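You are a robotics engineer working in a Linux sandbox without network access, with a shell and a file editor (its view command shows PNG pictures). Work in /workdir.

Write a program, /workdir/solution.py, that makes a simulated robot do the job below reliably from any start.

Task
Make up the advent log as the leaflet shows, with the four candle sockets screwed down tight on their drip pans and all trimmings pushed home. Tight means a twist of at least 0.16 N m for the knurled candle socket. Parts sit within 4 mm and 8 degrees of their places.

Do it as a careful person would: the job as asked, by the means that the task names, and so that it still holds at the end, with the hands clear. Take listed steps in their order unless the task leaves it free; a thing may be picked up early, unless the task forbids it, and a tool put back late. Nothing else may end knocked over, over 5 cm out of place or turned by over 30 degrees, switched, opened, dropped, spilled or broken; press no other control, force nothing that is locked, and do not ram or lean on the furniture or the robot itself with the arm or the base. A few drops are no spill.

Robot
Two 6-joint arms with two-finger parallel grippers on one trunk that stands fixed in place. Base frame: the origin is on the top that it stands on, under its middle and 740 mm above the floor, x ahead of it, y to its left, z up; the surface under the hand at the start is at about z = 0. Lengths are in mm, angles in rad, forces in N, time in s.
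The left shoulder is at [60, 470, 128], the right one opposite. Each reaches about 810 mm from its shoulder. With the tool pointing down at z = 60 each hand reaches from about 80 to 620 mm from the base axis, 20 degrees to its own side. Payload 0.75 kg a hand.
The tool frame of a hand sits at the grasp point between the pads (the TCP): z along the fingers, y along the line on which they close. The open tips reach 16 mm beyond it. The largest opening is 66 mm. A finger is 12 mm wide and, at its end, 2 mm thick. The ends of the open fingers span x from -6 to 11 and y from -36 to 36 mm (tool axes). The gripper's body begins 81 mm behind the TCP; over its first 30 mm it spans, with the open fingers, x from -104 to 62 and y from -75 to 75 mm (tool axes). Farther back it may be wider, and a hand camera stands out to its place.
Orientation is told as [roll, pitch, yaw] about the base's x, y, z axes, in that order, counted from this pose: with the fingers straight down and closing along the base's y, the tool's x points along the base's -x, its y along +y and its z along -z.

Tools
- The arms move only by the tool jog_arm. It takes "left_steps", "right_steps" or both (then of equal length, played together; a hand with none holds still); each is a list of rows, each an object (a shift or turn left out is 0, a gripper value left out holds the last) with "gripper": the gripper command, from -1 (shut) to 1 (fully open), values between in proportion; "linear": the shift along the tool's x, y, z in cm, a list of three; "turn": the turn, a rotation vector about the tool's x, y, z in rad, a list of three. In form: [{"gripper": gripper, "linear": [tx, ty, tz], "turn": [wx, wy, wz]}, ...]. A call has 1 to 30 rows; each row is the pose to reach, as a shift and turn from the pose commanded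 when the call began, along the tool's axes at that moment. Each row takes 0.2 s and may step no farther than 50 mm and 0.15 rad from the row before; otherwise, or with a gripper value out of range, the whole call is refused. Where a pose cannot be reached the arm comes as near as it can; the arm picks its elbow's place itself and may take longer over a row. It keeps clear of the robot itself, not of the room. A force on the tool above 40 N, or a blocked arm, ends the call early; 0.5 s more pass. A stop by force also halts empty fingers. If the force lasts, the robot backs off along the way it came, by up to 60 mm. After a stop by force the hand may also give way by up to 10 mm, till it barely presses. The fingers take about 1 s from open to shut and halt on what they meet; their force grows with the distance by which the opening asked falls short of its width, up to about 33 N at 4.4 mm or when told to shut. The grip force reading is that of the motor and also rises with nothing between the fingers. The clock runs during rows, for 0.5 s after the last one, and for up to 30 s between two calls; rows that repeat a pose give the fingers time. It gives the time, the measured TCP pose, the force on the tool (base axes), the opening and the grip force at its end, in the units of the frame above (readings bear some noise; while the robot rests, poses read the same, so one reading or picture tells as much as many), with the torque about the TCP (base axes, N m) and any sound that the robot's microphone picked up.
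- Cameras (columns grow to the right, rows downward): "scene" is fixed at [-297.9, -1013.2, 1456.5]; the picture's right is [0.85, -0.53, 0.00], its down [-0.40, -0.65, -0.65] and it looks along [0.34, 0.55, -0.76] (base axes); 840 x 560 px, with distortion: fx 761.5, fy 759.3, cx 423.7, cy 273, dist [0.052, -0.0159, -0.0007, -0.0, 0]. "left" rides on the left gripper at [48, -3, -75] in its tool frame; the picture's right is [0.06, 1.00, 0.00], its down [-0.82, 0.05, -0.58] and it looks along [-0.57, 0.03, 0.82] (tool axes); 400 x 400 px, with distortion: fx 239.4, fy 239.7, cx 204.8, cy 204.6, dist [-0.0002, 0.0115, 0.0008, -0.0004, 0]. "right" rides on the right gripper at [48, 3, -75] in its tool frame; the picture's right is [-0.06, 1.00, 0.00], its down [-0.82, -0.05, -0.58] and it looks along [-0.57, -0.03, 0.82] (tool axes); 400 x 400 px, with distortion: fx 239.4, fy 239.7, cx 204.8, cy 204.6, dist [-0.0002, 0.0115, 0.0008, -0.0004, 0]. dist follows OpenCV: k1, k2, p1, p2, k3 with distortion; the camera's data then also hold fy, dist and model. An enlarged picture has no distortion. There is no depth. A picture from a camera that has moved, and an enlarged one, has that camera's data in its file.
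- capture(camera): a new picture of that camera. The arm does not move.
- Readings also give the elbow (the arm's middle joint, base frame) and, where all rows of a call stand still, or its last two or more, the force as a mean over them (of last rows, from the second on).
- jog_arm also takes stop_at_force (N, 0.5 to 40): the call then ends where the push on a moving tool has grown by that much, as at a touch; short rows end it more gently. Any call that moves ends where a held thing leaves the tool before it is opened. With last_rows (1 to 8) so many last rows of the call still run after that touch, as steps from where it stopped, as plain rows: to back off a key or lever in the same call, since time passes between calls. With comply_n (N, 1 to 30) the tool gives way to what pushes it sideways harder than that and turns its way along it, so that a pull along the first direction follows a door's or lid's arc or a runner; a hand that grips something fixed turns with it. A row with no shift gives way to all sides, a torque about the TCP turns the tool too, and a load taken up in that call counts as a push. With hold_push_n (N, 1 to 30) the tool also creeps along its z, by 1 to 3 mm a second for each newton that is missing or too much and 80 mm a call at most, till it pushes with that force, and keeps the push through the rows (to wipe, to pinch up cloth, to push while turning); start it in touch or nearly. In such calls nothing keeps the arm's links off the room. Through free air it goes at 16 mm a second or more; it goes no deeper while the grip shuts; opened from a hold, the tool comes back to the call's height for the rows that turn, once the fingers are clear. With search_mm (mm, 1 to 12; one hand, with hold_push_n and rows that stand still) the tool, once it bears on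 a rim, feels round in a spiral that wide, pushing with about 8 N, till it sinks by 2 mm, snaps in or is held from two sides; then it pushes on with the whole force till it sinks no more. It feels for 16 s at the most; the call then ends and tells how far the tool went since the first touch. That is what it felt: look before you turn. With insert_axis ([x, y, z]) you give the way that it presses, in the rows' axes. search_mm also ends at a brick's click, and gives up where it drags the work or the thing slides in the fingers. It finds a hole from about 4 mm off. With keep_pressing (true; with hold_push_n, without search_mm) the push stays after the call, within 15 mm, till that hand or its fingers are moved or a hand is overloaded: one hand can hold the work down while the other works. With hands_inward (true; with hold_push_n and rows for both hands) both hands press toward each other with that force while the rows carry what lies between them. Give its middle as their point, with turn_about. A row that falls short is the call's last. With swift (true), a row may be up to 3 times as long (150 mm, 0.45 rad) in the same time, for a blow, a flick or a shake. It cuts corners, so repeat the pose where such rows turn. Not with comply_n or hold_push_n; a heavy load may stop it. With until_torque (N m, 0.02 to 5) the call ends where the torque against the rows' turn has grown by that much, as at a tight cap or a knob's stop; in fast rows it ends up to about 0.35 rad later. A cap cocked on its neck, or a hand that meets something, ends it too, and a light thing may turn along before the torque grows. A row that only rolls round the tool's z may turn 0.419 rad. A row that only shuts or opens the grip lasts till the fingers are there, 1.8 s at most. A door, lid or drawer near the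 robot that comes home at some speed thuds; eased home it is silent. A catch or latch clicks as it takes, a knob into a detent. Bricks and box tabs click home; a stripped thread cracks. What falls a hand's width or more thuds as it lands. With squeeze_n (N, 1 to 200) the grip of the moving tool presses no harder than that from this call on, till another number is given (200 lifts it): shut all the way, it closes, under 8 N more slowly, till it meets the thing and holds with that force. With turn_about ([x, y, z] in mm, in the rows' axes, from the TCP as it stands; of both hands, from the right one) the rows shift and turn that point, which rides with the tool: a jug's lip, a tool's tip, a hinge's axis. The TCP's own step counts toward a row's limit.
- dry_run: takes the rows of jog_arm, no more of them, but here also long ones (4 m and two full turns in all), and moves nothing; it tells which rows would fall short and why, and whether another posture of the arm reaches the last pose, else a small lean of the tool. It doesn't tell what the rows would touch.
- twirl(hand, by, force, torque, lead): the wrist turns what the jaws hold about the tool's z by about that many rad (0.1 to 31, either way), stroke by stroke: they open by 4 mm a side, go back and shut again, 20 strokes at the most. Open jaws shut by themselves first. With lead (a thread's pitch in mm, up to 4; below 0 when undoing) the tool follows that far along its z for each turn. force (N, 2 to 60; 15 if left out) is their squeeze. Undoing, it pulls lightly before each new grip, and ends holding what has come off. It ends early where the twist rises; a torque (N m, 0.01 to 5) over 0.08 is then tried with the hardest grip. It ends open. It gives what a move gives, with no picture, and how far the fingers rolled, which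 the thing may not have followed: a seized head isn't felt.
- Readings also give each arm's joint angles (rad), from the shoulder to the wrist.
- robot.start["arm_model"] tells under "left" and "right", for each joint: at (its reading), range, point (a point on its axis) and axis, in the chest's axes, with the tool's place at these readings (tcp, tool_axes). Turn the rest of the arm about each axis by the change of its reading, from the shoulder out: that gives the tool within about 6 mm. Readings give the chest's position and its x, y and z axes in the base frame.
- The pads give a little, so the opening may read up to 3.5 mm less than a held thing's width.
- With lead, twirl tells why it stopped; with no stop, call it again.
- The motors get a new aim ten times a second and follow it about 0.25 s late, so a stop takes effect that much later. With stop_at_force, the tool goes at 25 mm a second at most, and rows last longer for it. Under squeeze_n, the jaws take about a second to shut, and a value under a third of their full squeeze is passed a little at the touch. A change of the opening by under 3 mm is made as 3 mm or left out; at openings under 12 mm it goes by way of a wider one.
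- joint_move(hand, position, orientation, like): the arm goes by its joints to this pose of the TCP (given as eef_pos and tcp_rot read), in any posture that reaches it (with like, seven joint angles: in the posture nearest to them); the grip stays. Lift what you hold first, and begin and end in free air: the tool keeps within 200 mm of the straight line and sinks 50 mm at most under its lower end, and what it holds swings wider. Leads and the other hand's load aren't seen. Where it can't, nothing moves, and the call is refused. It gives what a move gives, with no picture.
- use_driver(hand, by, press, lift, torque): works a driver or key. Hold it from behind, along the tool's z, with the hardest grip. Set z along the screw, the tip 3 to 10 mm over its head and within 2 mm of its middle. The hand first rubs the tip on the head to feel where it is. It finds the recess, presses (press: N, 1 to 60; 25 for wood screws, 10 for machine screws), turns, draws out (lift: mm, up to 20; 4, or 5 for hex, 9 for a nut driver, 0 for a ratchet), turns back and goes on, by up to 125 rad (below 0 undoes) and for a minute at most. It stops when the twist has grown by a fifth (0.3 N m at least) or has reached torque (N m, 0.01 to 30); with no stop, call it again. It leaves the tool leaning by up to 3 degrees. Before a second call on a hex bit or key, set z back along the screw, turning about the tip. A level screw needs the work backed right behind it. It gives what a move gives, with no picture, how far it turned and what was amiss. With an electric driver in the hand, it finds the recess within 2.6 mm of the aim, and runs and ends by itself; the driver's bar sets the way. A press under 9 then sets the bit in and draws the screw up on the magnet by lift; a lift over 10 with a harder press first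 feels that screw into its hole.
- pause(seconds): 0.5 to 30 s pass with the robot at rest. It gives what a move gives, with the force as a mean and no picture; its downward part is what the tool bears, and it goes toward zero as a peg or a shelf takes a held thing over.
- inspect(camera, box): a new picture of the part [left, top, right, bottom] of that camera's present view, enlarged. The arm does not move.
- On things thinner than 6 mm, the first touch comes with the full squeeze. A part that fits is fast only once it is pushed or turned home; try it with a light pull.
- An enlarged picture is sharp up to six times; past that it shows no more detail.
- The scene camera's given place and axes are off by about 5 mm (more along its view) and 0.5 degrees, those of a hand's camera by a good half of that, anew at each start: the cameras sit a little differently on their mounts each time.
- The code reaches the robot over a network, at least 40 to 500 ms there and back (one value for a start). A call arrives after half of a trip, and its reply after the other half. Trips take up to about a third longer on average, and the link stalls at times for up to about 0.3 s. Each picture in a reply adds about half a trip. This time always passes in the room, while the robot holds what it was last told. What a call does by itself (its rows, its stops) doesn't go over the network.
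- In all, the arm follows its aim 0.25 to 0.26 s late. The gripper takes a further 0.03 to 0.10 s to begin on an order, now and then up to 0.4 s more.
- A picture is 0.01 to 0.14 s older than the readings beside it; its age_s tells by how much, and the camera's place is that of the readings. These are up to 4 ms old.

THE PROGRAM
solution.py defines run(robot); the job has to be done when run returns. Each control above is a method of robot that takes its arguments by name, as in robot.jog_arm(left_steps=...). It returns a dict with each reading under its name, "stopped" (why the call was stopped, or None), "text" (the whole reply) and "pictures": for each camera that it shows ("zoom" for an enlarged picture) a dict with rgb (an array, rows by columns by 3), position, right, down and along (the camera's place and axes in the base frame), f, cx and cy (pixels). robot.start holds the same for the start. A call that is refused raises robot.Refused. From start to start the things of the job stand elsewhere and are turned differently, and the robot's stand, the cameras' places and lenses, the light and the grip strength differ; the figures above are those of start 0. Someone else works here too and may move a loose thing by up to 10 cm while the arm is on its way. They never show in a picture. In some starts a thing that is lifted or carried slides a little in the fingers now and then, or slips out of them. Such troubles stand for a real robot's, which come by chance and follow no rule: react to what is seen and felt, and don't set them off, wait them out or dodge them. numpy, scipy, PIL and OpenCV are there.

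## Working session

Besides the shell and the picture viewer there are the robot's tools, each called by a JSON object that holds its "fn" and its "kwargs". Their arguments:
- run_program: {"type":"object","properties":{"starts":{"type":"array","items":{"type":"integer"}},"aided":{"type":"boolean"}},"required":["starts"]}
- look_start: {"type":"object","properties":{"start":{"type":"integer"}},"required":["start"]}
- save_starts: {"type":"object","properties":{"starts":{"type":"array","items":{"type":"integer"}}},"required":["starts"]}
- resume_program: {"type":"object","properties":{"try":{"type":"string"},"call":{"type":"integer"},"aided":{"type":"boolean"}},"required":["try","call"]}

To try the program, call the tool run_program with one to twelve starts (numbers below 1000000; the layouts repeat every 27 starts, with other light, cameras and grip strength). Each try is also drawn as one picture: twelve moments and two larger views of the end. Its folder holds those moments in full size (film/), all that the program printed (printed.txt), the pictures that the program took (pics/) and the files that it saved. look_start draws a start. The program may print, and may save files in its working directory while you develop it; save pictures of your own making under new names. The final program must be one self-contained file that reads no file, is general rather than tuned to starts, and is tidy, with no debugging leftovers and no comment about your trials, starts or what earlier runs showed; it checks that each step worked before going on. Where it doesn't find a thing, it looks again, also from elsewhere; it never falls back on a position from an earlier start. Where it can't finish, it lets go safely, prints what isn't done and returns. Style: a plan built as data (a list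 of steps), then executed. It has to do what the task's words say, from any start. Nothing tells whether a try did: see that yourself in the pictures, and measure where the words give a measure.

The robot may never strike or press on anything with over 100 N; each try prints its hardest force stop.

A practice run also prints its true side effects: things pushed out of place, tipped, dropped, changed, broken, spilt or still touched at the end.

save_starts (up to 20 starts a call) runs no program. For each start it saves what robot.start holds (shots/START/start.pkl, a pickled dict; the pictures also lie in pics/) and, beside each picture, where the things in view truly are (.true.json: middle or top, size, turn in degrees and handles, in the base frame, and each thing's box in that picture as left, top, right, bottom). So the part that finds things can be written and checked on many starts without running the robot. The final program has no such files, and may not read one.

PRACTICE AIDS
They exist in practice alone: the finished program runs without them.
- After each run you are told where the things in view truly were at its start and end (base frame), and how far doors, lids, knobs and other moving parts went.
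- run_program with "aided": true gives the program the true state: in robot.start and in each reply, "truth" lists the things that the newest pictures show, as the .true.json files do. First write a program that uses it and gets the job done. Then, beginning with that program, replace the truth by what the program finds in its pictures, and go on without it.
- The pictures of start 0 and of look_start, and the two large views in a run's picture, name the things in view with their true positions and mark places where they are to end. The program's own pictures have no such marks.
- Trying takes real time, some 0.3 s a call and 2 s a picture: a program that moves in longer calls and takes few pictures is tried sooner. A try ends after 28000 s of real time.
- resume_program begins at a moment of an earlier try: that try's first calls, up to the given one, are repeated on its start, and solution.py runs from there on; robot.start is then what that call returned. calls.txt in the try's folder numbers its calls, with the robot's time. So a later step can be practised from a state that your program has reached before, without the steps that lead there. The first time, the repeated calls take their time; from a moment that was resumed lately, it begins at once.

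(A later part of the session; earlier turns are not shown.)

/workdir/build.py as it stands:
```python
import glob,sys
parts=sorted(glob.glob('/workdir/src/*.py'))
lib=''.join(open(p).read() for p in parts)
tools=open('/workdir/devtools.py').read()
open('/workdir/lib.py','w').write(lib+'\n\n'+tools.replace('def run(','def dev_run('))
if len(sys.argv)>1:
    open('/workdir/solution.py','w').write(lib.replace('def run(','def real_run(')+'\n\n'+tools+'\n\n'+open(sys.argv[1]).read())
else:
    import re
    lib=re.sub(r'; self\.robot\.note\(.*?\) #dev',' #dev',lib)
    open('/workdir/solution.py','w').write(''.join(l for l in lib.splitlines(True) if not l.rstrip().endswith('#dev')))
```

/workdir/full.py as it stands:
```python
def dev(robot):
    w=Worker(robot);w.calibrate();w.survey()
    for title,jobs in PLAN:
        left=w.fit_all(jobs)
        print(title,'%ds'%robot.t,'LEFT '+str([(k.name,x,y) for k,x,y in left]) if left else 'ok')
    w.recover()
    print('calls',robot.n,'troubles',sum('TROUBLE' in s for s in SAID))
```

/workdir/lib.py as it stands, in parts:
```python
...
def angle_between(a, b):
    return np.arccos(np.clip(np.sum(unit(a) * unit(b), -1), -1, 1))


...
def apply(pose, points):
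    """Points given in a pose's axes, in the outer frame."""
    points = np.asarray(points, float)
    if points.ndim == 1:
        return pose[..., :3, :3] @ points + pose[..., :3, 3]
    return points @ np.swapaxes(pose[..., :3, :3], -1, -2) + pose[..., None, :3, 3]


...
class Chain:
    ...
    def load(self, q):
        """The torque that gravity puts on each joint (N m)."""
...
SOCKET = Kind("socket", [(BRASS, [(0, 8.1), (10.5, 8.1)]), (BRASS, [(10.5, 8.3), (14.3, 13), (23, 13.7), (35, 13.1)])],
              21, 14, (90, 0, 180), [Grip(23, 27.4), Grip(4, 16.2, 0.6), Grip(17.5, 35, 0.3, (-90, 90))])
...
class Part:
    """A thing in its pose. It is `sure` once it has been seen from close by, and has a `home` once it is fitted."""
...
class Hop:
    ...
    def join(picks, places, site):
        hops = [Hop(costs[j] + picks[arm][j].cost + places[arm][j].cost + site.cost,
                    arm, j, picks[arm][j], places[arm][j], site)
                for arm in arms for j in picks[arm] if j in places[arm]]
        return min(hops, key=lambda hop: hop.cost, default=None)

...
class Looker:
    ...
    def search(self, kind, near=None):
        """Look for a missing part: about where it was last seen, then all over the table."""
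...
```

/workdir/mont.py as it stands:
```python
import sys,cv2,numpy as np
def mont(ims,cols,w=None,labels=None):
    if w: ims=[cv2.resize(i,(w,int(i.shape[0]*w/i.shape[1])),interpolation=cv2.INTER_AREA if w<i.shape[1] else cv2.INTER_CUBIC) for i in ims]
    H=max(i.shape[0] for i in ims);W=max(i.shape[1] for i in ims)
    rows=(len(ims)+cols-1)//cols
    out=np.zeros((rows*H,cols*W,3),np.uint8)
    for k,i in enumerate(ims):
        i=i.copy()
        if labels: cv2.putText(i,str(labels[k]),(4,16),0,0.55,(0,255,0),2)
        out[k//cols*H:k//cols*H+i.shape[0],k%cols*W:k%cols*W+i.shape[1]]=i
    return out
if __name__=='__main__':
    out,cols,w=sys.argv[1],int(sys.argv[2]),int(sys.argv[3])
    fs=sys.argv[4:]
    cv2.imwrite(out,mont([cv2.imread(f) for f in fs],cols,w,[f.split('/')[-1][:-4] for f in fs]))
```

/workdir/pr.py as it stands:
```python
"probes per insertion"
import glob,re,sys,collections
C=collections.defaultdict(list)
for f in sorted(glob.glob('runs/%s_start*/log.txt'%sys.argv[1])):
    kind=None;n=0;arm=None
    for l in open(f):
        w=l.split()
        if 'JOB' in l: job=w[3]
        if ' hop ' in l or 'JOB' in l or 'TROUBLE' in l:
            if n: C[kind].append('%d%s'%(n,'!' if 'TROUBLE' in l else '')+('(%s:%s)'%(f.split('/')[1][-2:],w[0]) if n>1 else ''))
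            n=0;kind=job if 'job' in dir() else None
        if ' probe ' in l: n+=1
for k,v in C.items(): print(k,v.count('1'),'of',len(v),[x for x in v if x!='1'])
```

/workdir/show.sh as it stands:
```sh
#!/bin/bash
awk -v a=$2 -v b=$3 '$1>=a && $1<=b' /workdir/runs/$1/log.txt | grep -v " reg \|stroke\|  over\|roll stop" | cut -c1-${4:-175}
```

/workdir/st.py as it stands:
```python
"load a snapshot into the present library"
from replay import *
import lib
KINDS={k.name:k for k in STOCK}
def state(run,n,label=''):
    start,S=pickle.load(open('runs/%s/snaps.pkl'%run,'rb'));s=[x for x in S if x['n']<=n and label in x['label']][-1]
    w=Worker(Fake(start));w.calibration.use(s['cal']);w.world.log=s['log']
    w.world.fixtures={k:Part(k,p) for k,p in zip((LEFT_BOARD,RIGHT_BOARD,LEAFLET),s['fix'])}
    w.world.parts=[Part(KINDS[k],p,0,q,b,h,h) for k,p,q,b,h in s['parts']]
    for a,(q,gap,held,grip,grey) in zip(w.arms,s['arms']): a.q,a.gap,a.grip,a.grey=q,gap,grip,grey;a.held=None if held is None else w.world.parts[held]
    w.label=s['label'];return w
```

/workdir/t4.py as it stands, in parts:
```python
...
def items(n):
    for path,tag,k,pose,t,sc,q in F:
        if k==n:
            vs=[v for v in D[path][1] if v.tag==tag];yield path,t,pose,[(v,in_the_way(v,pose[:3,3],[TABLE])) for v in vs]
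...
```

```bash
cd /workdir && cat ho.py ev.py er.py && python3 build.py full.py && (OMP_NUM_THREADS=1 python3 ev.py sight 0 2 > /tmp/e0.txt 2>&1 & OMP_NUM_THREADS=1 python3 ev.py sight 1 2 > /tmp/e1.txt 2>&1; wait); python3 er.py sight 25
```

```text
"harness: events (sight / observe) with their views and the truth"
from st import *
import re,glob,os
NAMES={'brass drip pan':PAN,'red advent candle':CANDLE,'mini fir tree':TREE,'gold star pick':STAR,'pine cone pick':CONE,'pink bauble pick':BAUBLE,'poinsettia pick':FLOWER,'knurled candle socket':SOCKET}
def build(run):
    "light list of events"
    f='runs/%s/events.pkl'%run
    if os.path.exists(f): return pickle.load(open(f,'rb'))
    start,log=pickle.load(open('runs/%s/rec.pkl'%run,'rb'));E=[];pics=[];last=None
    lines={}
    for l in open('runs/%s/log.txt'%run):
        if re.search(r' (sight|observe) ',l) and 'hop' not in l: lines[int(l.split()[0])]=l.strip()
    for name,k,r,tag,n in log:
        if isinstance(r,dict) and 'left_joint angles' in r: last={a:b for a,b in r.items() if a not in('truth','pictures','text')}
        if name=='inspect': pics.append((k['camera'],r['pictures']['zoom'],last,r.get('truth',[]),n))
        if n in lines: E.append(dict(run=run,n=n,line=lines[n],pics=pics[-2:]))
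    pickle.dump(E,open(f,'wb'));return E
_S={}
def snapstate(run,n,after=False):
    if run not in _S: _S.clear();_S[run]=pickle.load(open('runs/%s/snaps.pkl'%run,'rb'))
    start,S=_S[run];s=[x for x in S if x['n']<=n-(not after)][-1]
    w=Worker(Fake(start));w.calibration.use(s['cal']);w.world.log=s['log']
    w.world.fixtures={k:Part(k,p) for k,p in zip((LEFT_BOARD,RIGHT_BOARD,LEAFLET),s['fix'])}
    w.world.parts=[Part(KINDS[k],p,0,q,b,h,h) for k,p,q,b,h in s['parts']]
    for a,(q,gap,held,grip,grey) in zip(w.arms,s['arms']): a.q,a.gap,a.grip,a.grey=q,gap,grip,grey;a.held=None if held is None else w.world.parts[held]
    return w
def views_of(w,e):
    V=[]
    for cam,pic,reply,truth,n in e['pics']:
        for a in w.arms: a.read(reply)
        a=[a for a in w.arms if a.name==cam][0]
        v=View(dict(pic,rgb=rgb_of('runs/'+e['run'],pic)),a);v.partner=a.partner.pose;V.append(v)
    return V,a
def kind_of(e): return [k for k in STOCK if re.search(r'(sight|observe) '+k.name,e['line'])][0]
def truth_of(e,kind,near):
    T=[t for p in e['pics'] for t in p[3] if NAMES.get(t['name']) is kind and 'centre' in t]
    return min(T,key=lambda t:norm(t['centre']-near),default=None)
def nums(s): return [np.array(x.split(),float) for x in re.findall(r'\[([-\d. ]+)\]',s)]
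class Dummy:
    n=t=0
    def note(*a): pass
lib.REC.append(Dummy())
def held_scenes(e):
    w=snapstate(e['run'],e['n'],True);V,eye=views_of(w,e);arm=eye.partner;part=arm.held
    a=nums(e['line']);foot=part.foot+a[1];mouth=foot-a[2]
    w.register(V,[holes_in(v,w.world.holes(part),w.obstacles(eye)) for v in V],mouth)
    S=[]
    for v in V:
        v.pose=arm.pose@inverse(v.partner)@v.pose;S.append((v,in_the_way(v,part.middle,w.obstacles(eye,part))))
    return w,arm,S,mouth
def sight_scenes(e):
    w=snapstate(e['run'],e['n']);kind=kind_of(e);a=nums(e['line'])
    for arm in w.arms: arm.held=None
    V,eye=views_of(w,e)
    same=[p for p in w.world.parts if p.kind is kind and not p.home]
    part=min(same,key=lambda p:norm(p.middle-a[0]),default=None)
    solids=w.world.solids(part)
    return w,kind,a[0],[(v,in_the_way(v,a[0],solids+arm_solids(eye.partner))) for v in V],solids,part
RUNS=sorted(os.path.basename(r) for r in glob.glob('runs/02[17]_start*')+glob.glob('runs/0[3-9]*_start*')+glob.glob('runs/02[89]_start*') if os.path.exists(r+'/snaps.pkl'))
"ev.py observe|sight part total: offline fits against the truth"
from ho import *
what,part,total=sys.argv[1],int(sys.argv[2]),int(sys.argv[3]);out=[]
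kinds=[KN[k] for k in sys.argv[4:]] or TRIMMINGS
for run in RUNS[part::total]:
    for e in build(run):
        if e['line'].split()[2]!=what or kind_of(e) not in kinds: continue
        kind=kind_of(e);a=nums(e['line']);old=re.findall(r't(\d+) q(-?[\d.]+)',e['line'])[-1]
        try:
            if what=='observe':
                w,arm,S,mouth=held_scenes(e);prior=Part(kind,arm.held.pose);p=w.fit_held(arm,S,(0,-7,7));om=a[0]
            else:
                w,kind,pt,S,sol,known=sight_scenes(e);om=a[1]
                prior=known if known and norm(known.middle-pt)<2 else None
                tries=[recognise(kind,pt,S,sol)]+([refine(prior,S,(8,6,4,3,2,1.5))] if prior else [])
                p=max(tries,key=lambda p:credit(p,sol))
        except (IndexError,AttributeError) as why: continue
        t=truth_of(e,kind,p.middle)
        out.append(dict(run=run,n=e['n'],kind=kind.name,old=(om,float(old[0]),float(old[1])),pose=p.pose,q=p.quality,score=p.score,truth=t,prior=prior and prior.pose))
pickle.dump(out,open('ev_%s_%d.pkl'%(what,part),'wb'))
"report on ev.py"
from ho import *
import collections
what=sys.argv[1];R=[x for f in sorted(glob.glob('ev_%s_*.pkl'%what)) for x in pickle.load(open(f,'rb'))];C=collections.defaultdict(list);bad=[]
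for x in R:
    k=KINDS[x['kind']];p=Part(k,x['pose']);t=x['truth']
    c=apply(p.pose,Z*k.height/2);x['d']=c-t['centre'] if t else None
for run in RUNS:
    D=[x['d'] for x in R if x['run']==run and x['d'] is not None and norm(x['d'])<15]
    off=np.median(D,0) if D else 0
    for x in R:
        if x['run']!=run: continue
        k=KINDS[x['kind']];p=Part(k,x['pose']);t=x['truth']
        if t is None or norm(x['d'])>45: C[x['kind']+' absent'].append((0,0,0,x['q'],x['old'][2]));continue
        en,eo=abs(np.degrees(p.tilt)-t['tilt']),abs(x['old'][1]-t['tilt']);d=norm(x['d']-off)
        C[x['kind']].append((en,eo,d,x['q'],x['old'][2]))
        if en>(10 if what=='observe' else 15) or d>9: bad.append('%s %d %s true t%d new t%.0f q%.2f d%.0f old t%.0f q%.2f'%(run,x['n'],x['kind'],t['tilt'],np.degrees(p.tilt),x['q'],d,x['old'][1],x['old'][2]))
for k,v in sorted(C.items()):
    v=np.array(v);print('%-18s n %3d tilt err new'%(k,len(v)),np.percentile(v[:,0],[50,90]).round(1),(v[:,0]>10).sum(),'old',np.percentile(v[:,1],[50,90]).round(1),(v[:,1]>10).sum(),'d',np.percentile(v[:,2],[50,90]).round(1),'q',np.percentile(v[:,3],[0,5,50,95,100]),'old q',np.percentile(v[:,4],[5,50,95]))
print('\n'.join(bad[:int(sys.argv[2]) if len(sys.argv)>2 else 30]),len(bad))
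bauble             n  71 tilt err new [0.  0.5] 0 old [0. 1.] 0 d [1.2 3. ] q [0.46 0.48 0.51 0.53 0.54] old q [0.42 0.47 0.49]
pine cone          n  76 tilt err new [0.  3.1] 3 old [0.  3.5] 4 d [1.9 3.2] q [-0.06  0.25  0.37  0.41  0.45] old q [0.14 0.34 0.39]
pine cone absent   n   2 tilt err new [0. 0.] 0 old [0. 0.] 0 d [0. 0.] q [-0.24 -0.24 -0.24 -0.24 -0.24] old q [-0.24 -0.23 -0.22]
poinsettia         n  72 tilt err new [0.  2.6] 0 old [0. 3.] 1 d [0.6 1.8] q [0.3  0.33 0.35 0.41 0.42] old q [0.3  0.34 0.37]
poinsettia absent  n   9 tilt err new [0. 0.] 0 old [0. 0.] 0 d [0. 0.] q [-0.23 -0.22  0.2   0.39  0.39] old q [-0.24  0.21  0.39]
star               n  45 tilt err new [0.  6.9] 5 old [0.  7.6] 5 d [1.1 4.7] q [-0.08  0.18  0.43  0.51  0.52] old q [0.15 0.37 0.44]
star absent        n  30 tilt err new [0. 0.] 0 old [0. 0.] 0 d [0. 0.] q [-0.24 -0.12  0.09  0.19  0.28] old q [-0.14  0.08  0.16]
tree               n  96 tilt err new [0.  1.4] 3 old [0. 1.] 2 d [2.6 4.2] q [-0.23  0.28  0.38  0.47  0.51] old q [0.29 0.36 0.42]
tree absent        n   2 tilt err new [0. 0.] 0 old [0. 0.] 0 d [0. 0.] q [-0.24 -0.24 -0.24 -0.24 -0.24] old q [-0.26 -0.23 -0.21]
027_start37 815 pine cone true t118 new t136 q-0.06 d19 old t81 q-0.18
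027_start44 832 tree true t105 new t107 q0.13 d20 old t8 q-0.10
027_start49 1984 pine cone true t118 new t94 q0.17 d24 old t93 q0.17
027_start49 2465 tree true t104 new t0 q-0.23 d39 old t0 q-0.23
027_start51 1094 star true t71 new t12 q-0.08 d29 old t0 q-0.16
027_start51 1148 star true t71 new t9 q0.01 d16 old t39 q0.10
027_start51 1500 star true t71 new t29 q0.17 d43 old t29 q0.17
027_start52 1056 star true t75 new t0 q0.45 d27 old t75 q0.45 8
```

```bash
cd /workdir && python3 pr.py 027 | cut -c1-200 | head -20; cat > y1.py <<'E'
import re,glob,numpy as np,collections,pickle
from st import *
np.set_printoptions(precision=1,suppress=True,linewidth=170)
H=collections.defaultdict(list);P=collections.defaultdict(list)
for f in sorted(glob.glob('runs/027_*/log.txt')):
    kind=None;last=None
    for l in open(f):
        m=re.search(r'JOB (\D+) ',l)
        if m: kind=m.group(1).strip()
        v=[np.array(x.split(),float) for x in re.findall(r'\[([-\d. ]+)\]',l)]
        if ' press ' in l and 'stopped' not in l: last=(v[0][2],v[1][2])
        if 'press stopped' in l: last=(last[0] if last else 0,40)
        if 'home?' in l:
            H[kind].append(v[0][2])
            if last: P[kind].append((*last,v[0][2]))
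            last=None
for k,v in H.items(): print(k,np.percentile(v,[0,5,50,95,100]))
for k,v in P.items(): print(k,' '.join('%.0f/%.0f/%.0f'%x for x in v))
G=[]
for f in sorted(glob.glob('runs/027_*/snaps.pkl')):
    S=pickle.load(open(f,'rb'))[1]
    for a,b in zip(S,S[1:]):
        if 'observe socket' in a['label'] and 'observe' not in b['label']:
            for q,gap,held,grip,grey in a['arms']:
                if held is not None:
                    p=Part(SOCKET,grip);t=np.degrees(angle_between(p.axis,-Z))
                    if t<20: G.append((*apply(grip,Z*23),t))
print(np.array(G).T)
E
python3 y1.py
```

```text
drip 33 of 36 ['2(27:266)', '2(51:215)', '2(51:316)']
socket 32 of 37 ['2(37:477)', '7(44:621)', '6!(49:528)', '1!', '5(49:1137)']
bauble 18 of 18 []
tree 24 of 30 ['3(27:1032)', '3(32:855)', '3(44:959)', '8!(49:2993)', '2(49:3125)', '2(52:896)']
star 15 of 17 ['2(49:2740)', '8!(52:1036)']
pine 14 of 22 ['2(32:1311)', '2(33:1067)', '2(33:1185)', '1!', '5(49:2139)', '3!(49:2235)', '8!(49:2398)', '2(51:952)']
poinsettia 8 of 9 ['6!(49:3308)']
candle 15 of 25 ['3(27:1459)', '3(32:1571)', '7(33:1548)', '8!(33:1773)', '3(37:1595)', '4(44:1707)', '2(47:1347)', '2(49:3661)', '3(52:1535)', '2(52:1618)']
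drip pan [-1.5 -1.3 -0.6 -0.1  0.3]
socket [-0.7 -0.6  0.2  0.7  0.7]
bauble [0.4 0.5 0.9 1.2 1.3]
tree [-2.5 -2.  -1.1  0.4  1.3]
star [-0.7 -0.7 -0.5 -0.3 -0.3]
pine cone [-2.9 -1.2  0.6  2.6  2.9]
poinsettia [1.7 1.7 2.  2.1 2.1]
candle [0.3 0.5 0.8 1.1 1.1]
bauble -3/31/1 -4/26/0 -2/30/1 -2/31/1 -3/27/1 -2/27/0 -2/28/1 1/22/1 -0/29/1 -2/23/1 -2/25/1 -1/24/1 -1/26/1 -4/25/0 -3/29/1 -1/24/1 -4/24/1 -3/23/1
tree 4/24/-1 -2/23/-1 4/30/1 3/27/-1 3/24/0 -3/24/-2 0/22/-1 3/28/-1 3/25/-1 3/26/-0 -2/24/-1 -0/23/-0 -2/22/-1 2/26/-2 -3/11/-2 -2/22/-1 3/23/-1 -2/24/-1
star -22/16/-0 -20/21/-0 -0/26/-0 -22/14/-0 -0/24/-0 -5/20/-0 -0/26/-1 -16/14/-1
pine cone -4/27/2 -1/24/0 -3/23/-0 0/24/2 -4/31/-0 4/24/-1 -1/24/1 -1/24/3 -1/24/1 -4/7/-3 -4/18/0 -8/19/1 9/20/1 0/27/0 -0/23/2 0/24/0 -3/22/2 -3/40/3
poinsettia -1/25/2 -1/23/2 -3/0/2 -1/32/2 -0/24/2 1/28/2 -9/26/2 -5/4/2
candle -3/25/1 2/24/1 -0/25/1 0/25/1 4/17/1 2/25/1 1/22/1 -0/27/1 5/40/0 2/26/1 -0/26/1 2/26/1 6/19/1 -6/25/1 1/24/1 -0/26/1 6/26/1 5/26/1 1/26/1 0/24/1 -4/21/1 -4/21/1 1/24/1 -7/24/1 5/40/1 2/29/0 2/29/1 -4/22/0 -4/25/1 2/24/1 -4/25/1
[[ 1.3  1.   1.4  1.1  2.7 -0.9  0.4  2.5  1.5 -2.1  0.7  0.   1.2  0.3  1.  -0.   0.7 -0.1  1.5  1.8  0.  -0.2  1.2  0.7 -0.7  3.5 -7.2  1.5  3.5  2.   4.1  4.4  2.
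   1.6  6.1  2.2  0.9 -0.2  1.   1.4  0.9  1.1  1.2  1.   2.2]
 [ 1.2  1.1  1.2  1.4  0.6 -0.4 -1.  -0.4  0.3 -0.   0.3  0.2 -0.1  0.4  0.8  2.  -0.4 -0.6 -0.3 -0.4 -0.7 -0.3  0.7 -0.1  0.5  0.4  0.1 -0.3 -0.   0.  -0.  -0.2 -0.1
  -0.   0.  -0.  -1.1  1.1  0.8 -0.3 -0.  -1.5 -0.  -1.6 -1.5]
 [ 2.3  3.8  4.4  4.8  2.2  4.7  4.4  2.8  2.9  1.4  1.8  2.1  3.2  3.3  4.   4.4  3.8  2.8  4.3  2.5  5.2  2.9  4.8  3.5  2.4 21.7 10.6  1.8  4.6  2.9  2.3  4.9  2.7
   2.7  6.2  0.8  2.3  3.5  2.1  3.6  2.8  5.2  4.   4.8  2.1]
 [ 1.2  0.7  1.6  0.7  2.7  0.3  1.3  0.3  2.1  1.2  0.9  0.5  0.7  0.5  1.7  0.9  0.9  4.   1.1  1.9  1.4  1.7  0.9  1.3  3.1  3.7  1.8  5.3  7.6  7.5  7.6  7.8  7.6
   7.4  7.9 15.1  1.   2.8  1.7  1.7  0.9  0.9  1.6  0.7  1.4]]
```

```bash
cd /workdir && cat st.py pl.py; awk '$1>1030' runs/027_start51/log.txt | grep -E 'hop|TROUBLE|JOB|sight|found|NO HOP' | cut -c1-150 | head -60
```

```text
"load a snapshot into the present library"
from replay import *
import lib
KINDS={k.name:k for k in STOCK}
def state(run,n,label=''):
    start,S=pickle.load(open('runs/%s/snaps.pkl'%run,'rb'));s=[x for x in S if x['n']<=n and label in x['label']][-1]
    w=Worker(Fake(start));w.calibration.use(s['cal']);w.world.log=s['log']
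    w.world.fixtures={k:Part(k,p) for k,p in zip((LEFT_BOARD,RIGHT_BOARD,LEAFLET),s['fix'])}
    w.world.parts=[Part(KINDS[k],p,0,q,b,h,h) for k,p,q,b,h in s['parts']]
    for a,(q,gap,held,grip,grey) in zip(w.arms,s['arms']): a.q,a.gap,a.grip,a.grey=q,gap,grip,grey;a.held=None if held is None else w.world.parts[held]
    w.label=s['label'];return w
"offline plan of a whole job from a snapshot"
from st import *
import glob,time
from multiprocessing import Pool
def source(s):
    for r in ('026','025','024','023','021'):
        if os.path.exists('runs/%s_start%d/snaps.pkl'%(r,s)): return '%s_start%d'%(r,s),(10**6 if r!='021' else 140)
def load(s):
    run,n=source(s)
    if n<1000: n=pickle.load(open('runs/%s/snaps.pkl'%run,'rb'))[1][0]['n']
    return state(run,n,'JOB')
def one(s):
    w=load(s);out=[];t=time.time();W=w.world;hops=0
    for title,jobs in PLAN:
      for r in range(2):
        left=[];jobs=list(jobs)
        while jobs:
            job=min(jobs,key=lambda job: min(map(W.elbow_room,W.loose(job[0])),default=np.inf));jobs.remove(job);kind,x,y=job
            goal=W.home(kind,x,y);loose=[p for p in W.parts if p.kind is kind and not p.home]
            if not loose: out.append('none '+kind.name);continue
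            p=w.choose(kind,goal);b=brief(p)[:-6];seq=[]
            for k in range(6):
                hop=plan_hop(w.arms,W,p,goal)
                st=plan_stroke(w.arms,W,p) if not hop or hop.pick.cost>TIGHT else None
                if st:
                    seq.append('STROKE %s %s from %s dir %s (hop %s)'%(st.arm.name[0],st.shift,st.first[:3,3],(st.first[:3,2]*10).round(),hop and round(hop.pick.cost,1)));p.pose=shifted(p.pose,st.shift);c=9;continue
                if hop is None: break
                g=grasps_of(kind);seq.append('%s w%.0f p%.0f %.1f+%.1f'%(hop.arm.name[0],g.widths[hop.grasp],np.degrees(g.pitches[hop.grasp]),hop.pick.cost,hop.place.cost));hops+=1
                p.pose=shifted(hop.place.pose,hop.site.point)
                if k==0: c=hop.pick.cost
                if hop.site.final: p.home=True;break
            if not p.home: p.stuck+=1;left.append((kind,x,y));out.append('NOHOP r%d '%r+b+str(seq))
            elif c>1.4 or len(seq)>3 or hop.place.cost>1.4: out.append('hard '+b+str(seq))
        jobs=left
    return '%d (%d hops, %.0fs)\n   '%(s,hops,time.time()-t)+'\n   '.join(out)
if __name__=='__main__':
    np.set_printoptions(precision=0)
    for r in Pool(2).imap(one,[int(a) for a in sys.argv[1:]] or range(27)): print(r,flush=True)
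1035 1773s  sight tree [417.8 113.3  79.3] t0 q0.38 -> tree [422.4 111.6  70.9] t0 q0.36
1035 1773s  hop left pitch 0 w 32 cost 0.1+0.1 [417.9 113.3  18.3] 0.0 final
1053 1797s  sight tree [417.9 113.3  72.3] t0 q0.36 -> tree [423.9 112.6  70.5] t0 q0.36
1053 1797s JOB star 50 0
1058 1806s  sight star [ 578.3 -345.     8.3] t89 q0.15 -> star [ 579.4 -344.9    6. ] t92 q0.38
1058 1806s  hop right pitch -75 w 6 cost 0.2+0.6 [418.   13.3  25.5] 0.0 
1082 1851s  TROUBLE the right arm stopped in row 23 (right hand): the held thing left the tool; the commanded pose is now the measured one
1094 1872s  sight star [421.5  16.1  98.3] t0 q0.38 -> star [418.6  15.1  96.6] t0 q-0.16
1102 1879s  found star [367.6  30.   61. ] t13 q0.19 s26
1108 1888s  sight star [367.6  30.   61. ] t13 q0.19 -> star [368.8  30.   58.7] t83 q0.14
1116 1896s  found star [ 360.4 -126.    62.3] t8 q0.05 s11
1123 1909s  sight star [ 360.4 -126.    62.3] t8 q0.05 -> star [ 367.5 -126.3   65.9] t0 q0.04
1131 1918s  found star [ 376.8 -157.1   61.5] t0 q0.17 s22
1135 1924s  sight star [ 376.8 -157.1   61.5] t0 q0.17 -> star [ 380.5 -152.8   70.3] t15 q0.08
1143 1932s  found star [373.7  20.2  71. ] t9 q0.10 s20
1148 1943s  sight star [373.7  20.2  71. ] t9 q0.10 -> star [370.6  20.   68.7] t39 q0.10
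1156 1950s  found star [367.6  76.3  57.6] t14 q0.08 s10
1161 1960s  sight star [367.6  76.3  57.6] t14 q0.08 -> star [370.8  68.9  59.7] t18 q0.16
1169 1968s  found star [ 374.7 -119.4   57.4] t10 q0.06 s11
1175 1979s  sight star [ 374.7 -119.4   57.4] t10 q0.06 -> star [ 374.9 -122.6   50.7] t7 q0.07
1183 1987s  found star [ 358.5 -139.3   57.7] t7 q0.07 s8
1183 1987s JOB tree 50 -100
1187 1995s  sight tree [ 592.3 -307.8   12. ] t105 q0.34 -> tree [ 593.  -307.7   11.8] t104 q0.34
1187 1995s  hop right pitch -75 w 32 cost 0.5+0.5 [421.9 -87.9  25.6] 0.0 
1226 2055s  sight tree [421.9 -87.9  79.6] t0 q0.34 -> tree [422.7 -90.4  71.4] t0 q0.38
1226 2055s  hop right pitch 0 w 32 cost 0.1+0.1 [422.  -87.9  18.6] 0.0 final
1246 2083s  sight tree [422.  -87.9  72.6] t0 q0.38 -> tree [422.7 -89.9  71.6] t0 q0.33
1246 2083s JOB bauble -50 178
1250 2088s  sight bauble [ 181.  -327.4   14.9] t74 q0.33 -> bauble [ 181.5 -327.5   16. ] t73 q0.42
1250 2088s  hop right pitch 68 w 30 cost 0.1+0.5 [321.4 190.   24.6] 0.0 
1289 2150s  sight bauble [319.3 188.5  67.6] t0 q0.42 -> bauble [319.6 188.5  61.2] t0 q0.47
1289 2150s  hop left pitch 0 w 30 cost 0.1+0.1 [319.4 188.5  17.6] 0.0 final
1309 2178s  sight bauble [319.4 188.5  60.6] t0 q0.47 -> bauble [319.4 187.8  61.2] t0 q0.47
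1309 2178s JOB poinsettia -50 0
1314 2185s  sight poinsettia [ 257.1 -354.3   51.4] t0 q0.36 -> poinsettia [ 257.7 -354.8   50.3] t0 q0.36
1314 2185s  hop right pitch 0 w 50 cost 0.1+0.1 [319.7  10.5  17.9] 0.0 final
1358 2255s  sight poinsettia [319.7  10.5  59.9] t0 q0.36 -> poinsettia [319.7  11.5  61.8] t0 q0.33
1358 2255s JOB bauble -50 -178
1363 2263s  sight bauble [ 324.7 -354.1   49.2] t0 q0.45 -> bauble [ 325.  -354.    49.5] t0 q0.48
1363 2263s  hop right pitch 0 w 30 cost 0.1+0.1 [ 320.  -167.5   18.2] 0.0 final
1403 2323s  sight bauble [ 320.  -167.5   61.2] t0 q0.48 -> bauble [ 321.  -167.8   61.9] t0 q0.47
1403 2323s JOB star 50 0
1408 2328s  sight star [ 356.3 -140.8   57.7] t7 q0.07 -> star [ 361.4 -141.2   56.5] t29 q0.14
1416 2337s  found star [357.6 -29.5  68.3] t0 q0.11 s19
1420 2343s  sight star [357.6 -29.5  68.3] t0 q0.11 -> star [361.6 -30.6  72.9] t12 q0.04
1428 2351s  found star [359.  147.3  58.4] t0 q0.06 s10
1434 2362s  sight star [359.  147.3  58.4] t0 q0.06 -> star [372.1 149.1  66.5] t14 q0.09
1442 2373s  found star [383.6 -23.   72. ] t8 q0.06 s13
1447 2386s  sight star [383.6 -23.   72. ] t8 q0.06 -> star [381.2 -25.6  60.1] t26 q0.24
1455 2393s  found star [358.4 -41.8  56.5] t8 q0.07 s9
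1459 2404s  sight star [358.4 -41.8  56.5] t8 q0.07 -> star [364.8 -40.8  68.2] t0 q0.07
1467 2411s  found star [381.7 138.1  67.3] t8 q0.08 s19
1473 2422s  sight star [381.7 138.1  67.3] t8 q0.08 -> star [384.3 146.1  56.6] t11 q0.06
1481 2432s  found star [387.5  76.2  58.7] t15 q0.11 s14
1486 2443s  sight star [387.5  76.2  58.7] t15 q0.11 -> star [380.2  74.7  67. ] t8 q0.11
1494 2452s  found star [390.7 -27.   55.9] t0 q0.06 s9
1500 2465s  sight star [390.7 -27.   55.9] t0 q0.06 -> star [387.5 -28.6  56.6] t29 q0.17
1508 2473s  found star [375.4  33.5  63.2] t12 q0.14 s28
1508 2473s JOB star 50 0
1513 2485s  sight star [375.4  33.5  63.2] t12 q0.14 -> star [368.   29.2  58. ] t34 q0.40
```

```bash
cd /workdir && awk '$1>1508' runs/027_start51/log.txt | grep -E 'hop|TROUBLE|JOB|sight|found|NO HOP' | cut -c1-150 | head -40; cat sh.py | head -20
```

```text
1513 2485s  sight star [375.4  33.5  63.2] t12 q0.14 -> star [368.   29.2  58. ] t34 q0.40
1513 2485s  hop left pitch -15 w 10 cost 0.9+0.2 [419.7  10.7  18.5] 0.0 final
1575 2587s  sight star [419.7  10.7  86.5] t0 q0.40 -> star [412.5   4.5  95.8] t11 q-0.06
1583 2598s  found star [509.6  -8.1   7.1] t92 q0.15 s45
1588 2610s  sight star [509.6  -8.1   7.1] t92 q0.15 -> star [509.6  -7.    7. ] t92 q0.36
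1588 2610s  hop right pitch 105 w 6 cost 0.7+0.3 [160.  -29.4   0. ] 1.6057029118347832 
1609 2642s  sight star [160.  -29.4   7. ] t92 q0.36 -> star [159.9 -26.    6.9] t92 q0.39
1609 2642s  hop right pitch 75 w 6 cost 0.2+0.1 [160.   10.6   0. ] 1.6057029118347832 
1630 2674s  sight star [160.   10.6   7. ] t92 q0.39 -> star [160.8  10.8   6.9] t91 q0.37
1630 2674s  hop right pitch 75 w 6 cost 0.2+0.1 [160.   50.6   0. ] 1.6057029118347832 
1653 2708s  sight star [160.   50.6   7. ] t92 q0.37 -> star [159.8  51.1   7.5] t91 q0.38
1653 2708s  hop left pitch -75 w 6 cost 0.1+0.1 [160.   10.6   0. ] 1.6057029118347832 
1674 2739s  sight star [160.   10.6   7. ] t92 q0.38 -> star [161.    9.5   6.7] t92 q0.39
1674 2739s  hop right pitch 45 w 15 cost 0.7+0.6 [419.6  10.7  25.5] 0.0 
1715 2812s  sight star [419.6  10.7  93.5] t0 q0.39 -> star [420.2   9.7  85.7] t0 q0.26
1715 2812s  hop left pitch -15 w 10 cost 0.2+0.2 [419.7  10.7  18.5] 0.0 final
"sh.py run regex cols width first last [raw]: fitted overlays (and raw pictures) between two call numbers"
import pickle,sys,re,cv2,numpy as np
from mont import mont
from lib import rgb_of
d='runs/'+sys.argv[1];lo,hi=int(sys.argv[5]),int(sys.argv[6])
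L=[(n,t,cv2.imdecode(j,1)) for n,t,j in pickle.load(open(d+'/notes.pkl','rb'))]
start,log=pickle.load(open(d+'/rec.pkl','rb'))
L+=[(n,t,rgb_of(d,list(r['pictures'].values())[0])[...,::-1]) for name,k,r,t,n in log if lo<=n<=hi and name in('inspect','capture') and (len(sys.argv)>7 or re.match('blocked|seated|place|scene',t or ''))]
L=sorted([e for e in L if lo<=e[0]<=hi and re.search(sys.argv[2],e[1] or '')],key=lambda e:e[0])
print(len(L));cv2.imwrite('v/a.png',mont([e[2] for e in L],int(sys.argv[3]),int(sys.argv[4]),['%d %s'%e[:2] for e in L]))
```

```bash
cd /workdir && ./show.sh 027_start51 1058 1083 | cut -c1-170 | grep -v ' reg '; ./show.sh 027_start51 1513 1575 | cut -c1-170| grep -v ' reg '; ./show.sh 027_start52 1000 1060 | cut -c1-170| grep -v ' reg ' | head -40
```

```text
1058 1806s  sight star [ 578.3 -345.     8.3] t89 q0.15 -> star [ 579.4 -344.9    6. ] t92 q0.38
1058 1806s  hop right pitch -75 w 6 cost 0.2+0.6 [418.   13.3  25.5] 0.0 
1062 1813s   pre [1.3 0.1 0.7] q 0.38 bias -0.5
1066 1819s   grip miss [ 0.3 -0.5  2.9] gap 4.5 of 6.0 F [5.  0.9 2.4]
1067 1821s   lifted [-0.1  0.  25.2] gap 4.5 F [ 5.4  0.2 -3.8]
1077 1835s   observe star [415.8  17.4 113.2] t2 q0.36 foot change [-2.2  2.4 -3.3] axis change 1.8 at [-6.4  2.7  8.8]
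1082 1851s  TROUBLE the right arm stopped in row 23 (right hand): the held thing left the tool; the commanded pose is now the measured one
1513 2485s  sight star [375.4  33.5  63.2] t12 q0.14 -> star [368.   29.2  58. ] t34 q0.40
1513 2485s  hop left pitch -15 w 10 cost 0.9+0.2 [419.7  10.7  18.5] 0.0 final
1517 2490s   pre [ 0.4 -0.9  1. ] q 0.41 bias 0.0
1521 2496s   grip miss [-1.8 -2.9  1.9] gap 9.9 of 10.0 F [ 5.9 -8.1  5.2]
1522 2498s   lifted [-4.3 -1.3 22.5] gap 9.3 F [-0.5  1.6 -5.5]
1535 2517s   observe star [418.9  13.4 126.4] t44 q-0.03 foot change [ 1.8 49.  28.1] axis change 43.8 at [ 1.1 49.7 40.8]
1542 2527s   observe star [418.9   1.8 107.8] t42 q0.00 foot change [  3.  -55.6  13. ] axis change 42.2 at [  3.3 -54.5  21. ]
1550 2541s   observe star [420.2  12.5 128.1] t2 q0.03 foot change [-2.8  0.8  1.1] axis change 2.5 at [-1.4  1.4 23.6]
1555 2557s   probe [0. 0. 0.] [ 1.   1.3 -7. ] F [ 14.1 -15.    2.6] gap 9.3
1556 2558s   deeper [ 1.   1.2 -9.7] F [ 12.9 -14.3   1.3] gap 9.3
1564 2569s   observe star [419.5  11.5  94. ] t1 q0.04 foot change [ 0.2 -0.7  0.1] axis change 0.9 at [  0.7   0.6 -10.4]
1565 2571s   press 8 [-4.   5.9 -1.8] F [-6.6  7.3 -1.9] gap 9.3 
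1566 2572s   press 8.0 [-1.8  3.2 -6.1] F [ 2.1 -1.8  3.9] gap 9.3 
1575 2587s  sight star [419.7  10.7  86.5] t0 q0.40 -> star [412.5   4.5  95.8] t11 q-0.06
1000 1864s   probe [ 0.4 -1.1  0. ] [ 3.   0.1 -0.5] F [-11.2 -11.7  -1.8] gap 9.4
1005 1870s   observe star [432.8  10.9 107.1] t1 q0.26 foot change [ 0.2 -0.3  0.6] axis change 0.3 at [4.  0.6 2.7]
1011 1878s   observe star [434.3  10.6 114. ] t1 q0.25 foot change [-0.5  0.  -1.1] axis change 0.4 at [5.8 0.5 9.5]
1015 1893s   probe [0.4 1.1 0. ] [ 2.9  1.8 -1.1] F [-12.3 -11.6  -1.5] gap 9.4
1020 1898s   observe star [432.4  12.5 106.5] t1 q0.26 foot change [ 0.8 -0.2  1.4] axis change 0.6 at [3.8 1.7 2. ]
1026 1906s   observe star [434.4  12.9 116.3] t1 q0.25 foot change [-0.1  0.1 -0.9] axis change 0.3 at [ 6.   2.3 11.9]
1030 1921s   probe [-1.  -0.7  0. ] [ 1.8 -0.5 -0.5] F [-10.8 -11.5  -2.4] gap 9.4
1035 1926s   observe star [430.8  10.7 106.7] t1 q0.28 foot change [ 0.2 -0.5  0.5] axis change 0.7 at [2.5 0.1 2.2]
1036 1929s  TROUBLE the star finds no way in
1043 1940s REFUSED joint_move it found no way there; nothing moved
1056 1975s  sight star [ 181.9 -119.    21.1] t78 q0.47 -> star [ 180.6 -120.3   20.9] t75 q0.45
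1056 1975s  hop left pitch 22 w 10 cost 0.4+0.2 [429.8  10.8  18.5] 0.0 final
```

```bash
cd /workdir && ./show.sh 027_start52 905 1000 | cut -c1-190 | head -24; python3 sh.py 027_start52 'observe' 3 420 935 975
```

```text
905 1677s   pre [0.  0.4 0.6] q 0.58 bias 0.0
909 1684s   grip miss [ 0.4 -1.4  0.6] gap 9.4 of 10.0 F [-0.4  0.2 -0.1]
910 1686s   lifted [ 1.5  1.6 26.5] gap 9.4 F [-1.  -1.1 -5.6]
912 1688s REFUSED joint_move it found no way there; nothing moved
921 1708s   observe star [428.5   9.1 120.2] t1 q0.29 foot change [ 1.4 -0.6  0.5] axis change 1.0 at [ 1.4 -0.7 15.7]
926 1725s   probe [0. 0. 0.] [ 1.9  0.7 -3.4] F [-13.1 -14.9  -3.4] gap 9.4
931 1731s   observe star [430.5   9.7 103.6] t1 q0.26 foot change [-0.9 -0.6 -0.1] axis change 1.1 at [-0.3 -1.2 -0.8]
937 1739s   observe star [431.8  11.1 118.4] t1 q0.27 foot change [-0.1  0.5 -0.9] axis change 0.2 at [ 1.1  0.8 14. ]
941 1754s   probe [0. 0. 0.] [ 1.   2.2 -1.1] F [-7.6 -8.9  2.2] gap 9.4
946 1759s   observe star [432.5  13.6 106.6] t1 q0.04 foot change [ 2.  -0.7  1.8] axis change 1.3 at [3.3 1.8 2.2]
952 1767s   observe star [434.   13.1 118.9] t1 q0.25 foot change [-2.3 -1.7 -1.5] axis change 0.6 at [ 5.3  0.9 14.4]
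956 1782s   probe [0. 0. 0.] [2.9 0.9 0.5] F [-5.8 -7.4  0. ] gap 9.4
961 1788s   observe star [432.6  11.4 109.5] t1 q0.25 foot change [ 0.4 -1.2  0.5] axis change 0.7 at [4.  0.2 5.1]
967 1796s   observe star [434.1  13.1 119.8] t1 q0.25 foot change [-0.6  0.3 -0.3] axis change 0.6 at [ 5.7  1.5 15.4]
971 1811s   probe [1.2 0.  0. ] [ 3.5  0.5 -0.2] F [-6.1 -6.1 -0.5] gap 9.4
976 1816s   observe star [433.9  10.5 107.9] t1 q0.26 foot change [ 0.6 -0.1  0.5] axis change 0.4 at [5.1 0.6 3.5]
982 1824s   observe star [435.9  11.5 116.9] t1 q0.25 foot change [-0.3  0.3 -0.5] axis change 0.2 at [ 7.5  1.6 12.4]
985 1836s   probe [-1.   0.7  0. ] [-0.2  2.  -1.4] F [-8.6 -9.7 -1.1] gap 9.4
990 1842s   observe star [430.2  11.8 106.1] t1 q0.26 foot change [ 0.6 -2.5  0.8] axis change 1.4 at [ 1.1 -0.3  1.7]
996 1850s   observe star [432.7  13.4 118.5] t1 q0.27 foot change [-0.   0.6 -0.4] axis change 0.1 at [ 4.3  1.6 14.1]
1000 1864s   probe [ 0.4 -1.1  0. ] [ 3.   0.1 -0.5] F [-11.2 -11.7  -1.8] gap 9.4
10
```

View /workdir/v/a.png

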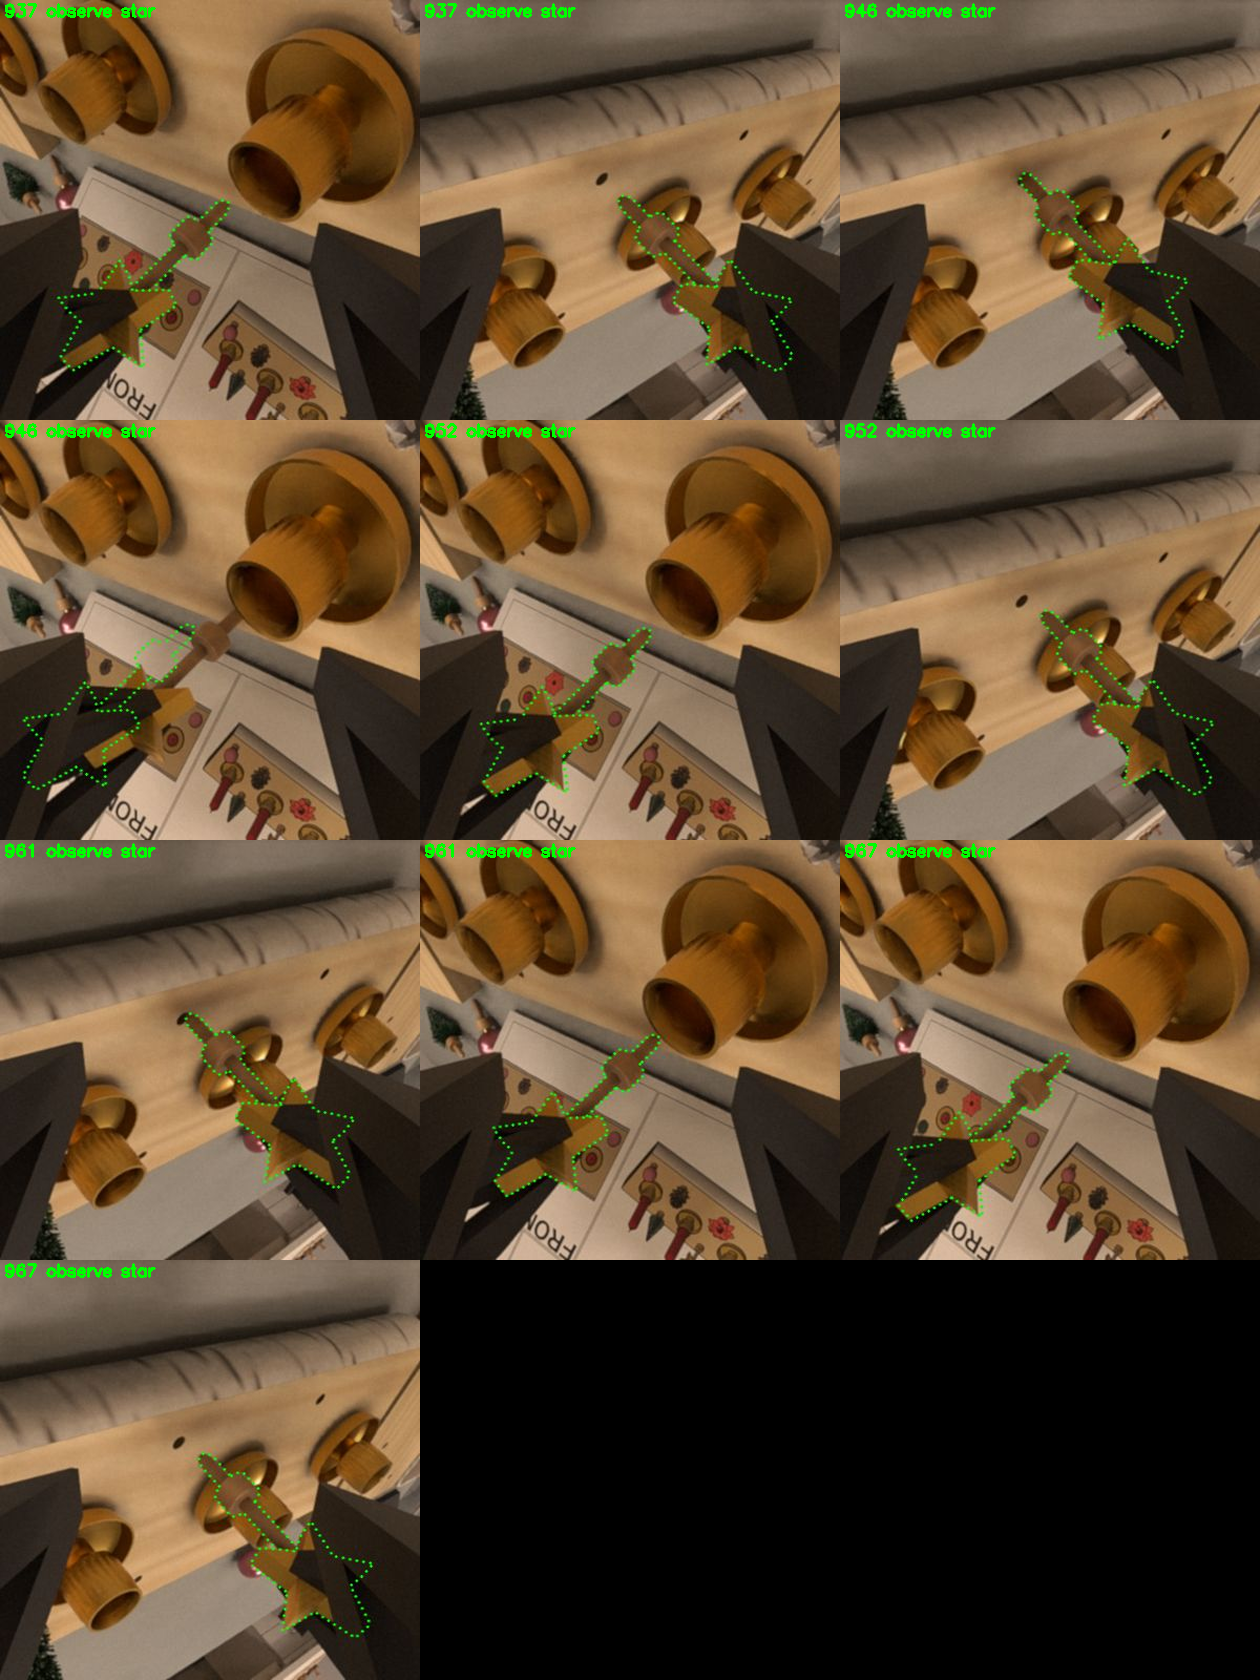

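```bash
cd /workdir && ./show.sh 027_start44 525 625 | grep -E 'probe|observe|stroke|tighten' | cut -c1-150 | head -22; echo; for f in runs/027_*/log.txt; do awk '/JOB/{k=$4} /probe/&&k=="socket"{print}' $f; done | sed -E 's/.*\] \[([^]]*)\] F.*/\1/' | awk '{printf "%s ", $3}'; echo; cat runs/027_*/log.txt | grep -A1 ' over' | grep -c ' over'; cat runs/027_*/log.txt | grep -c ' probe'; python3 er.py observe 0; cat runs/027_*/log.txt | grep -E ' observe (drip|socket|candle)' | sed -E 's/.*observe ([a-z]+).* q(-?[0-9.]+) .*/\1 \2/' | sort -k1,1 -k2,2g | awk '{n[$1]++; if(n[$1]<=8) s[$1]=s[$1]" "$2; a[$1,n[$1]]=$2} END{for(k in n) print k,n[k],s[k],"med",a[k,int(n[k]/2)]}'
```

```text
531 942s   observe socket [384.4 -35.9  81.2] t3 q0.43 foot change [-1.4  1.6 -0.5] axis change 2.9 at [ 1.1 -0.1 11.9]
535 957s   probe [-1.   0.7  0. ] [ 0.3  0.8 -2.6] F [ -7.4 -10.3  -1.9] gap 26.2
544 971s   observe socket [383.5 -36.3  69.1] t2 q0.30 foot change [ 0.9 -0.8  0.8] axis change 1.7 at [ 1.5  0.3 -0.2]
551 982s   observe socket [383.9 -35.3  82.5] t1 q0.39 foot change [-0.7  0.8 -0.2] axis change 1.7 at [ 1.5  1.7 13.2]
555 996s   probe [ 0.4 -1.1  0. ] [ 0.8 -0.2 -4.2] F [ -7.7 -10.5  -2.4] gap 26.2
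561 1005s   observe socket [383.5 -36.9  66.5] t4 q0.43 foot change [ 0.7 -1.3  0.3] axis change 3.7 at [ 1.6 -1.3 -2.8]
568 1016s   observe socket [384.2 -35.7  81.8] t1 q0.38 foot change [-0.5  1.2 -0.4] axis change 2.8 at [ 1.7  0.9 12.5]
571 1028s   probe [0.4 1.1 0. ] [ 0.8  1.2 -4.2] F [-5.9 -7.7 -1. ] gap 26.1
578 1038s   observe socket [383.3 -36.4  65.8] t4 q0.43 foot change [ 1.  -2.2  0. ] axis change 4.3 at [ 1.7 -0.9 -3.5]
612 1135s   tighten [ 8.4 11.7 16.2 13.9 12.5 15.7 26.6 24.8 27.8 30.7 32.7] [-0.1  0.1 -0. ] gap 26.6 

-7.3 -4.2 -6.3 -7.2 -5.9 -5.9 -7.7 -7.5 -6.2 -7.8 -7.1 -7.3 -5.8 -5. -5. -7.4 -7.6 -7.5 -1.1 -3.7 -2.6 -3.9 -2.6 -4.2 -4.2 -7.7 -6.7 -6.5 -6. -6.6 -6.8 -5. -3.7 -1.3 -4.6 -4.4 -4.6 -3.8 -4. -1.4 0.3 -0.5 -3.8 -7. -6.8 -5.9 -5.5 -7.2 -6.8 -6.8 -4.4 -5.1 -4.5 
645
298
bauble             n  56 tilt err new [0.7 1.4] 1 old [1.  1.5] 1 d [1.3 2.6] q [0.34 0.39 0.46 0.52 0.55] old q [0.21 0.29 0.39]
pine cone          n 154 tilt err new [2.5 9.8] 13 old [ 3. 11.] 19 d [ 4.3 10.1] q [0.04 0.11 0.22 0.29 0.33] old q [0.06 0.15 0.21]
poinsettia         n  29 tilt err new [1.9 3.6] 0 old [2. 3.] 0 d [2.  3.9] q [0.08 0.09 0.25 0.35 0.37] old q [0.05 0.12 0.2 ]
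star               n  63 tilt err new [0.5 0.9] 1 old [1. 1.] 4 d [0.9 1.8] q [0.03 0.29 0.41 0.5  0.52] old q [0.04 0.27 0.39]
tree               n 136 tilt err new [0.7 2.8] 2 old [1. 4.] 4 d [1.9 3.5] q [-0.1   0.2   0.36  0.46  0.58] old q [0.12 0.26 0.37]
 31
socket 152  0.21 0.24 0.25 0.25 0.26 0.29 0.30 0.30 med 0.42
drip 82  0.38 0.39 0.39 0.39 0.40 0.40 0.40 0.40 med 0.43
candle 155  0.32 0.34 0.35 0.35 0.36 0.36 0.37 0.37 med 0.49
```

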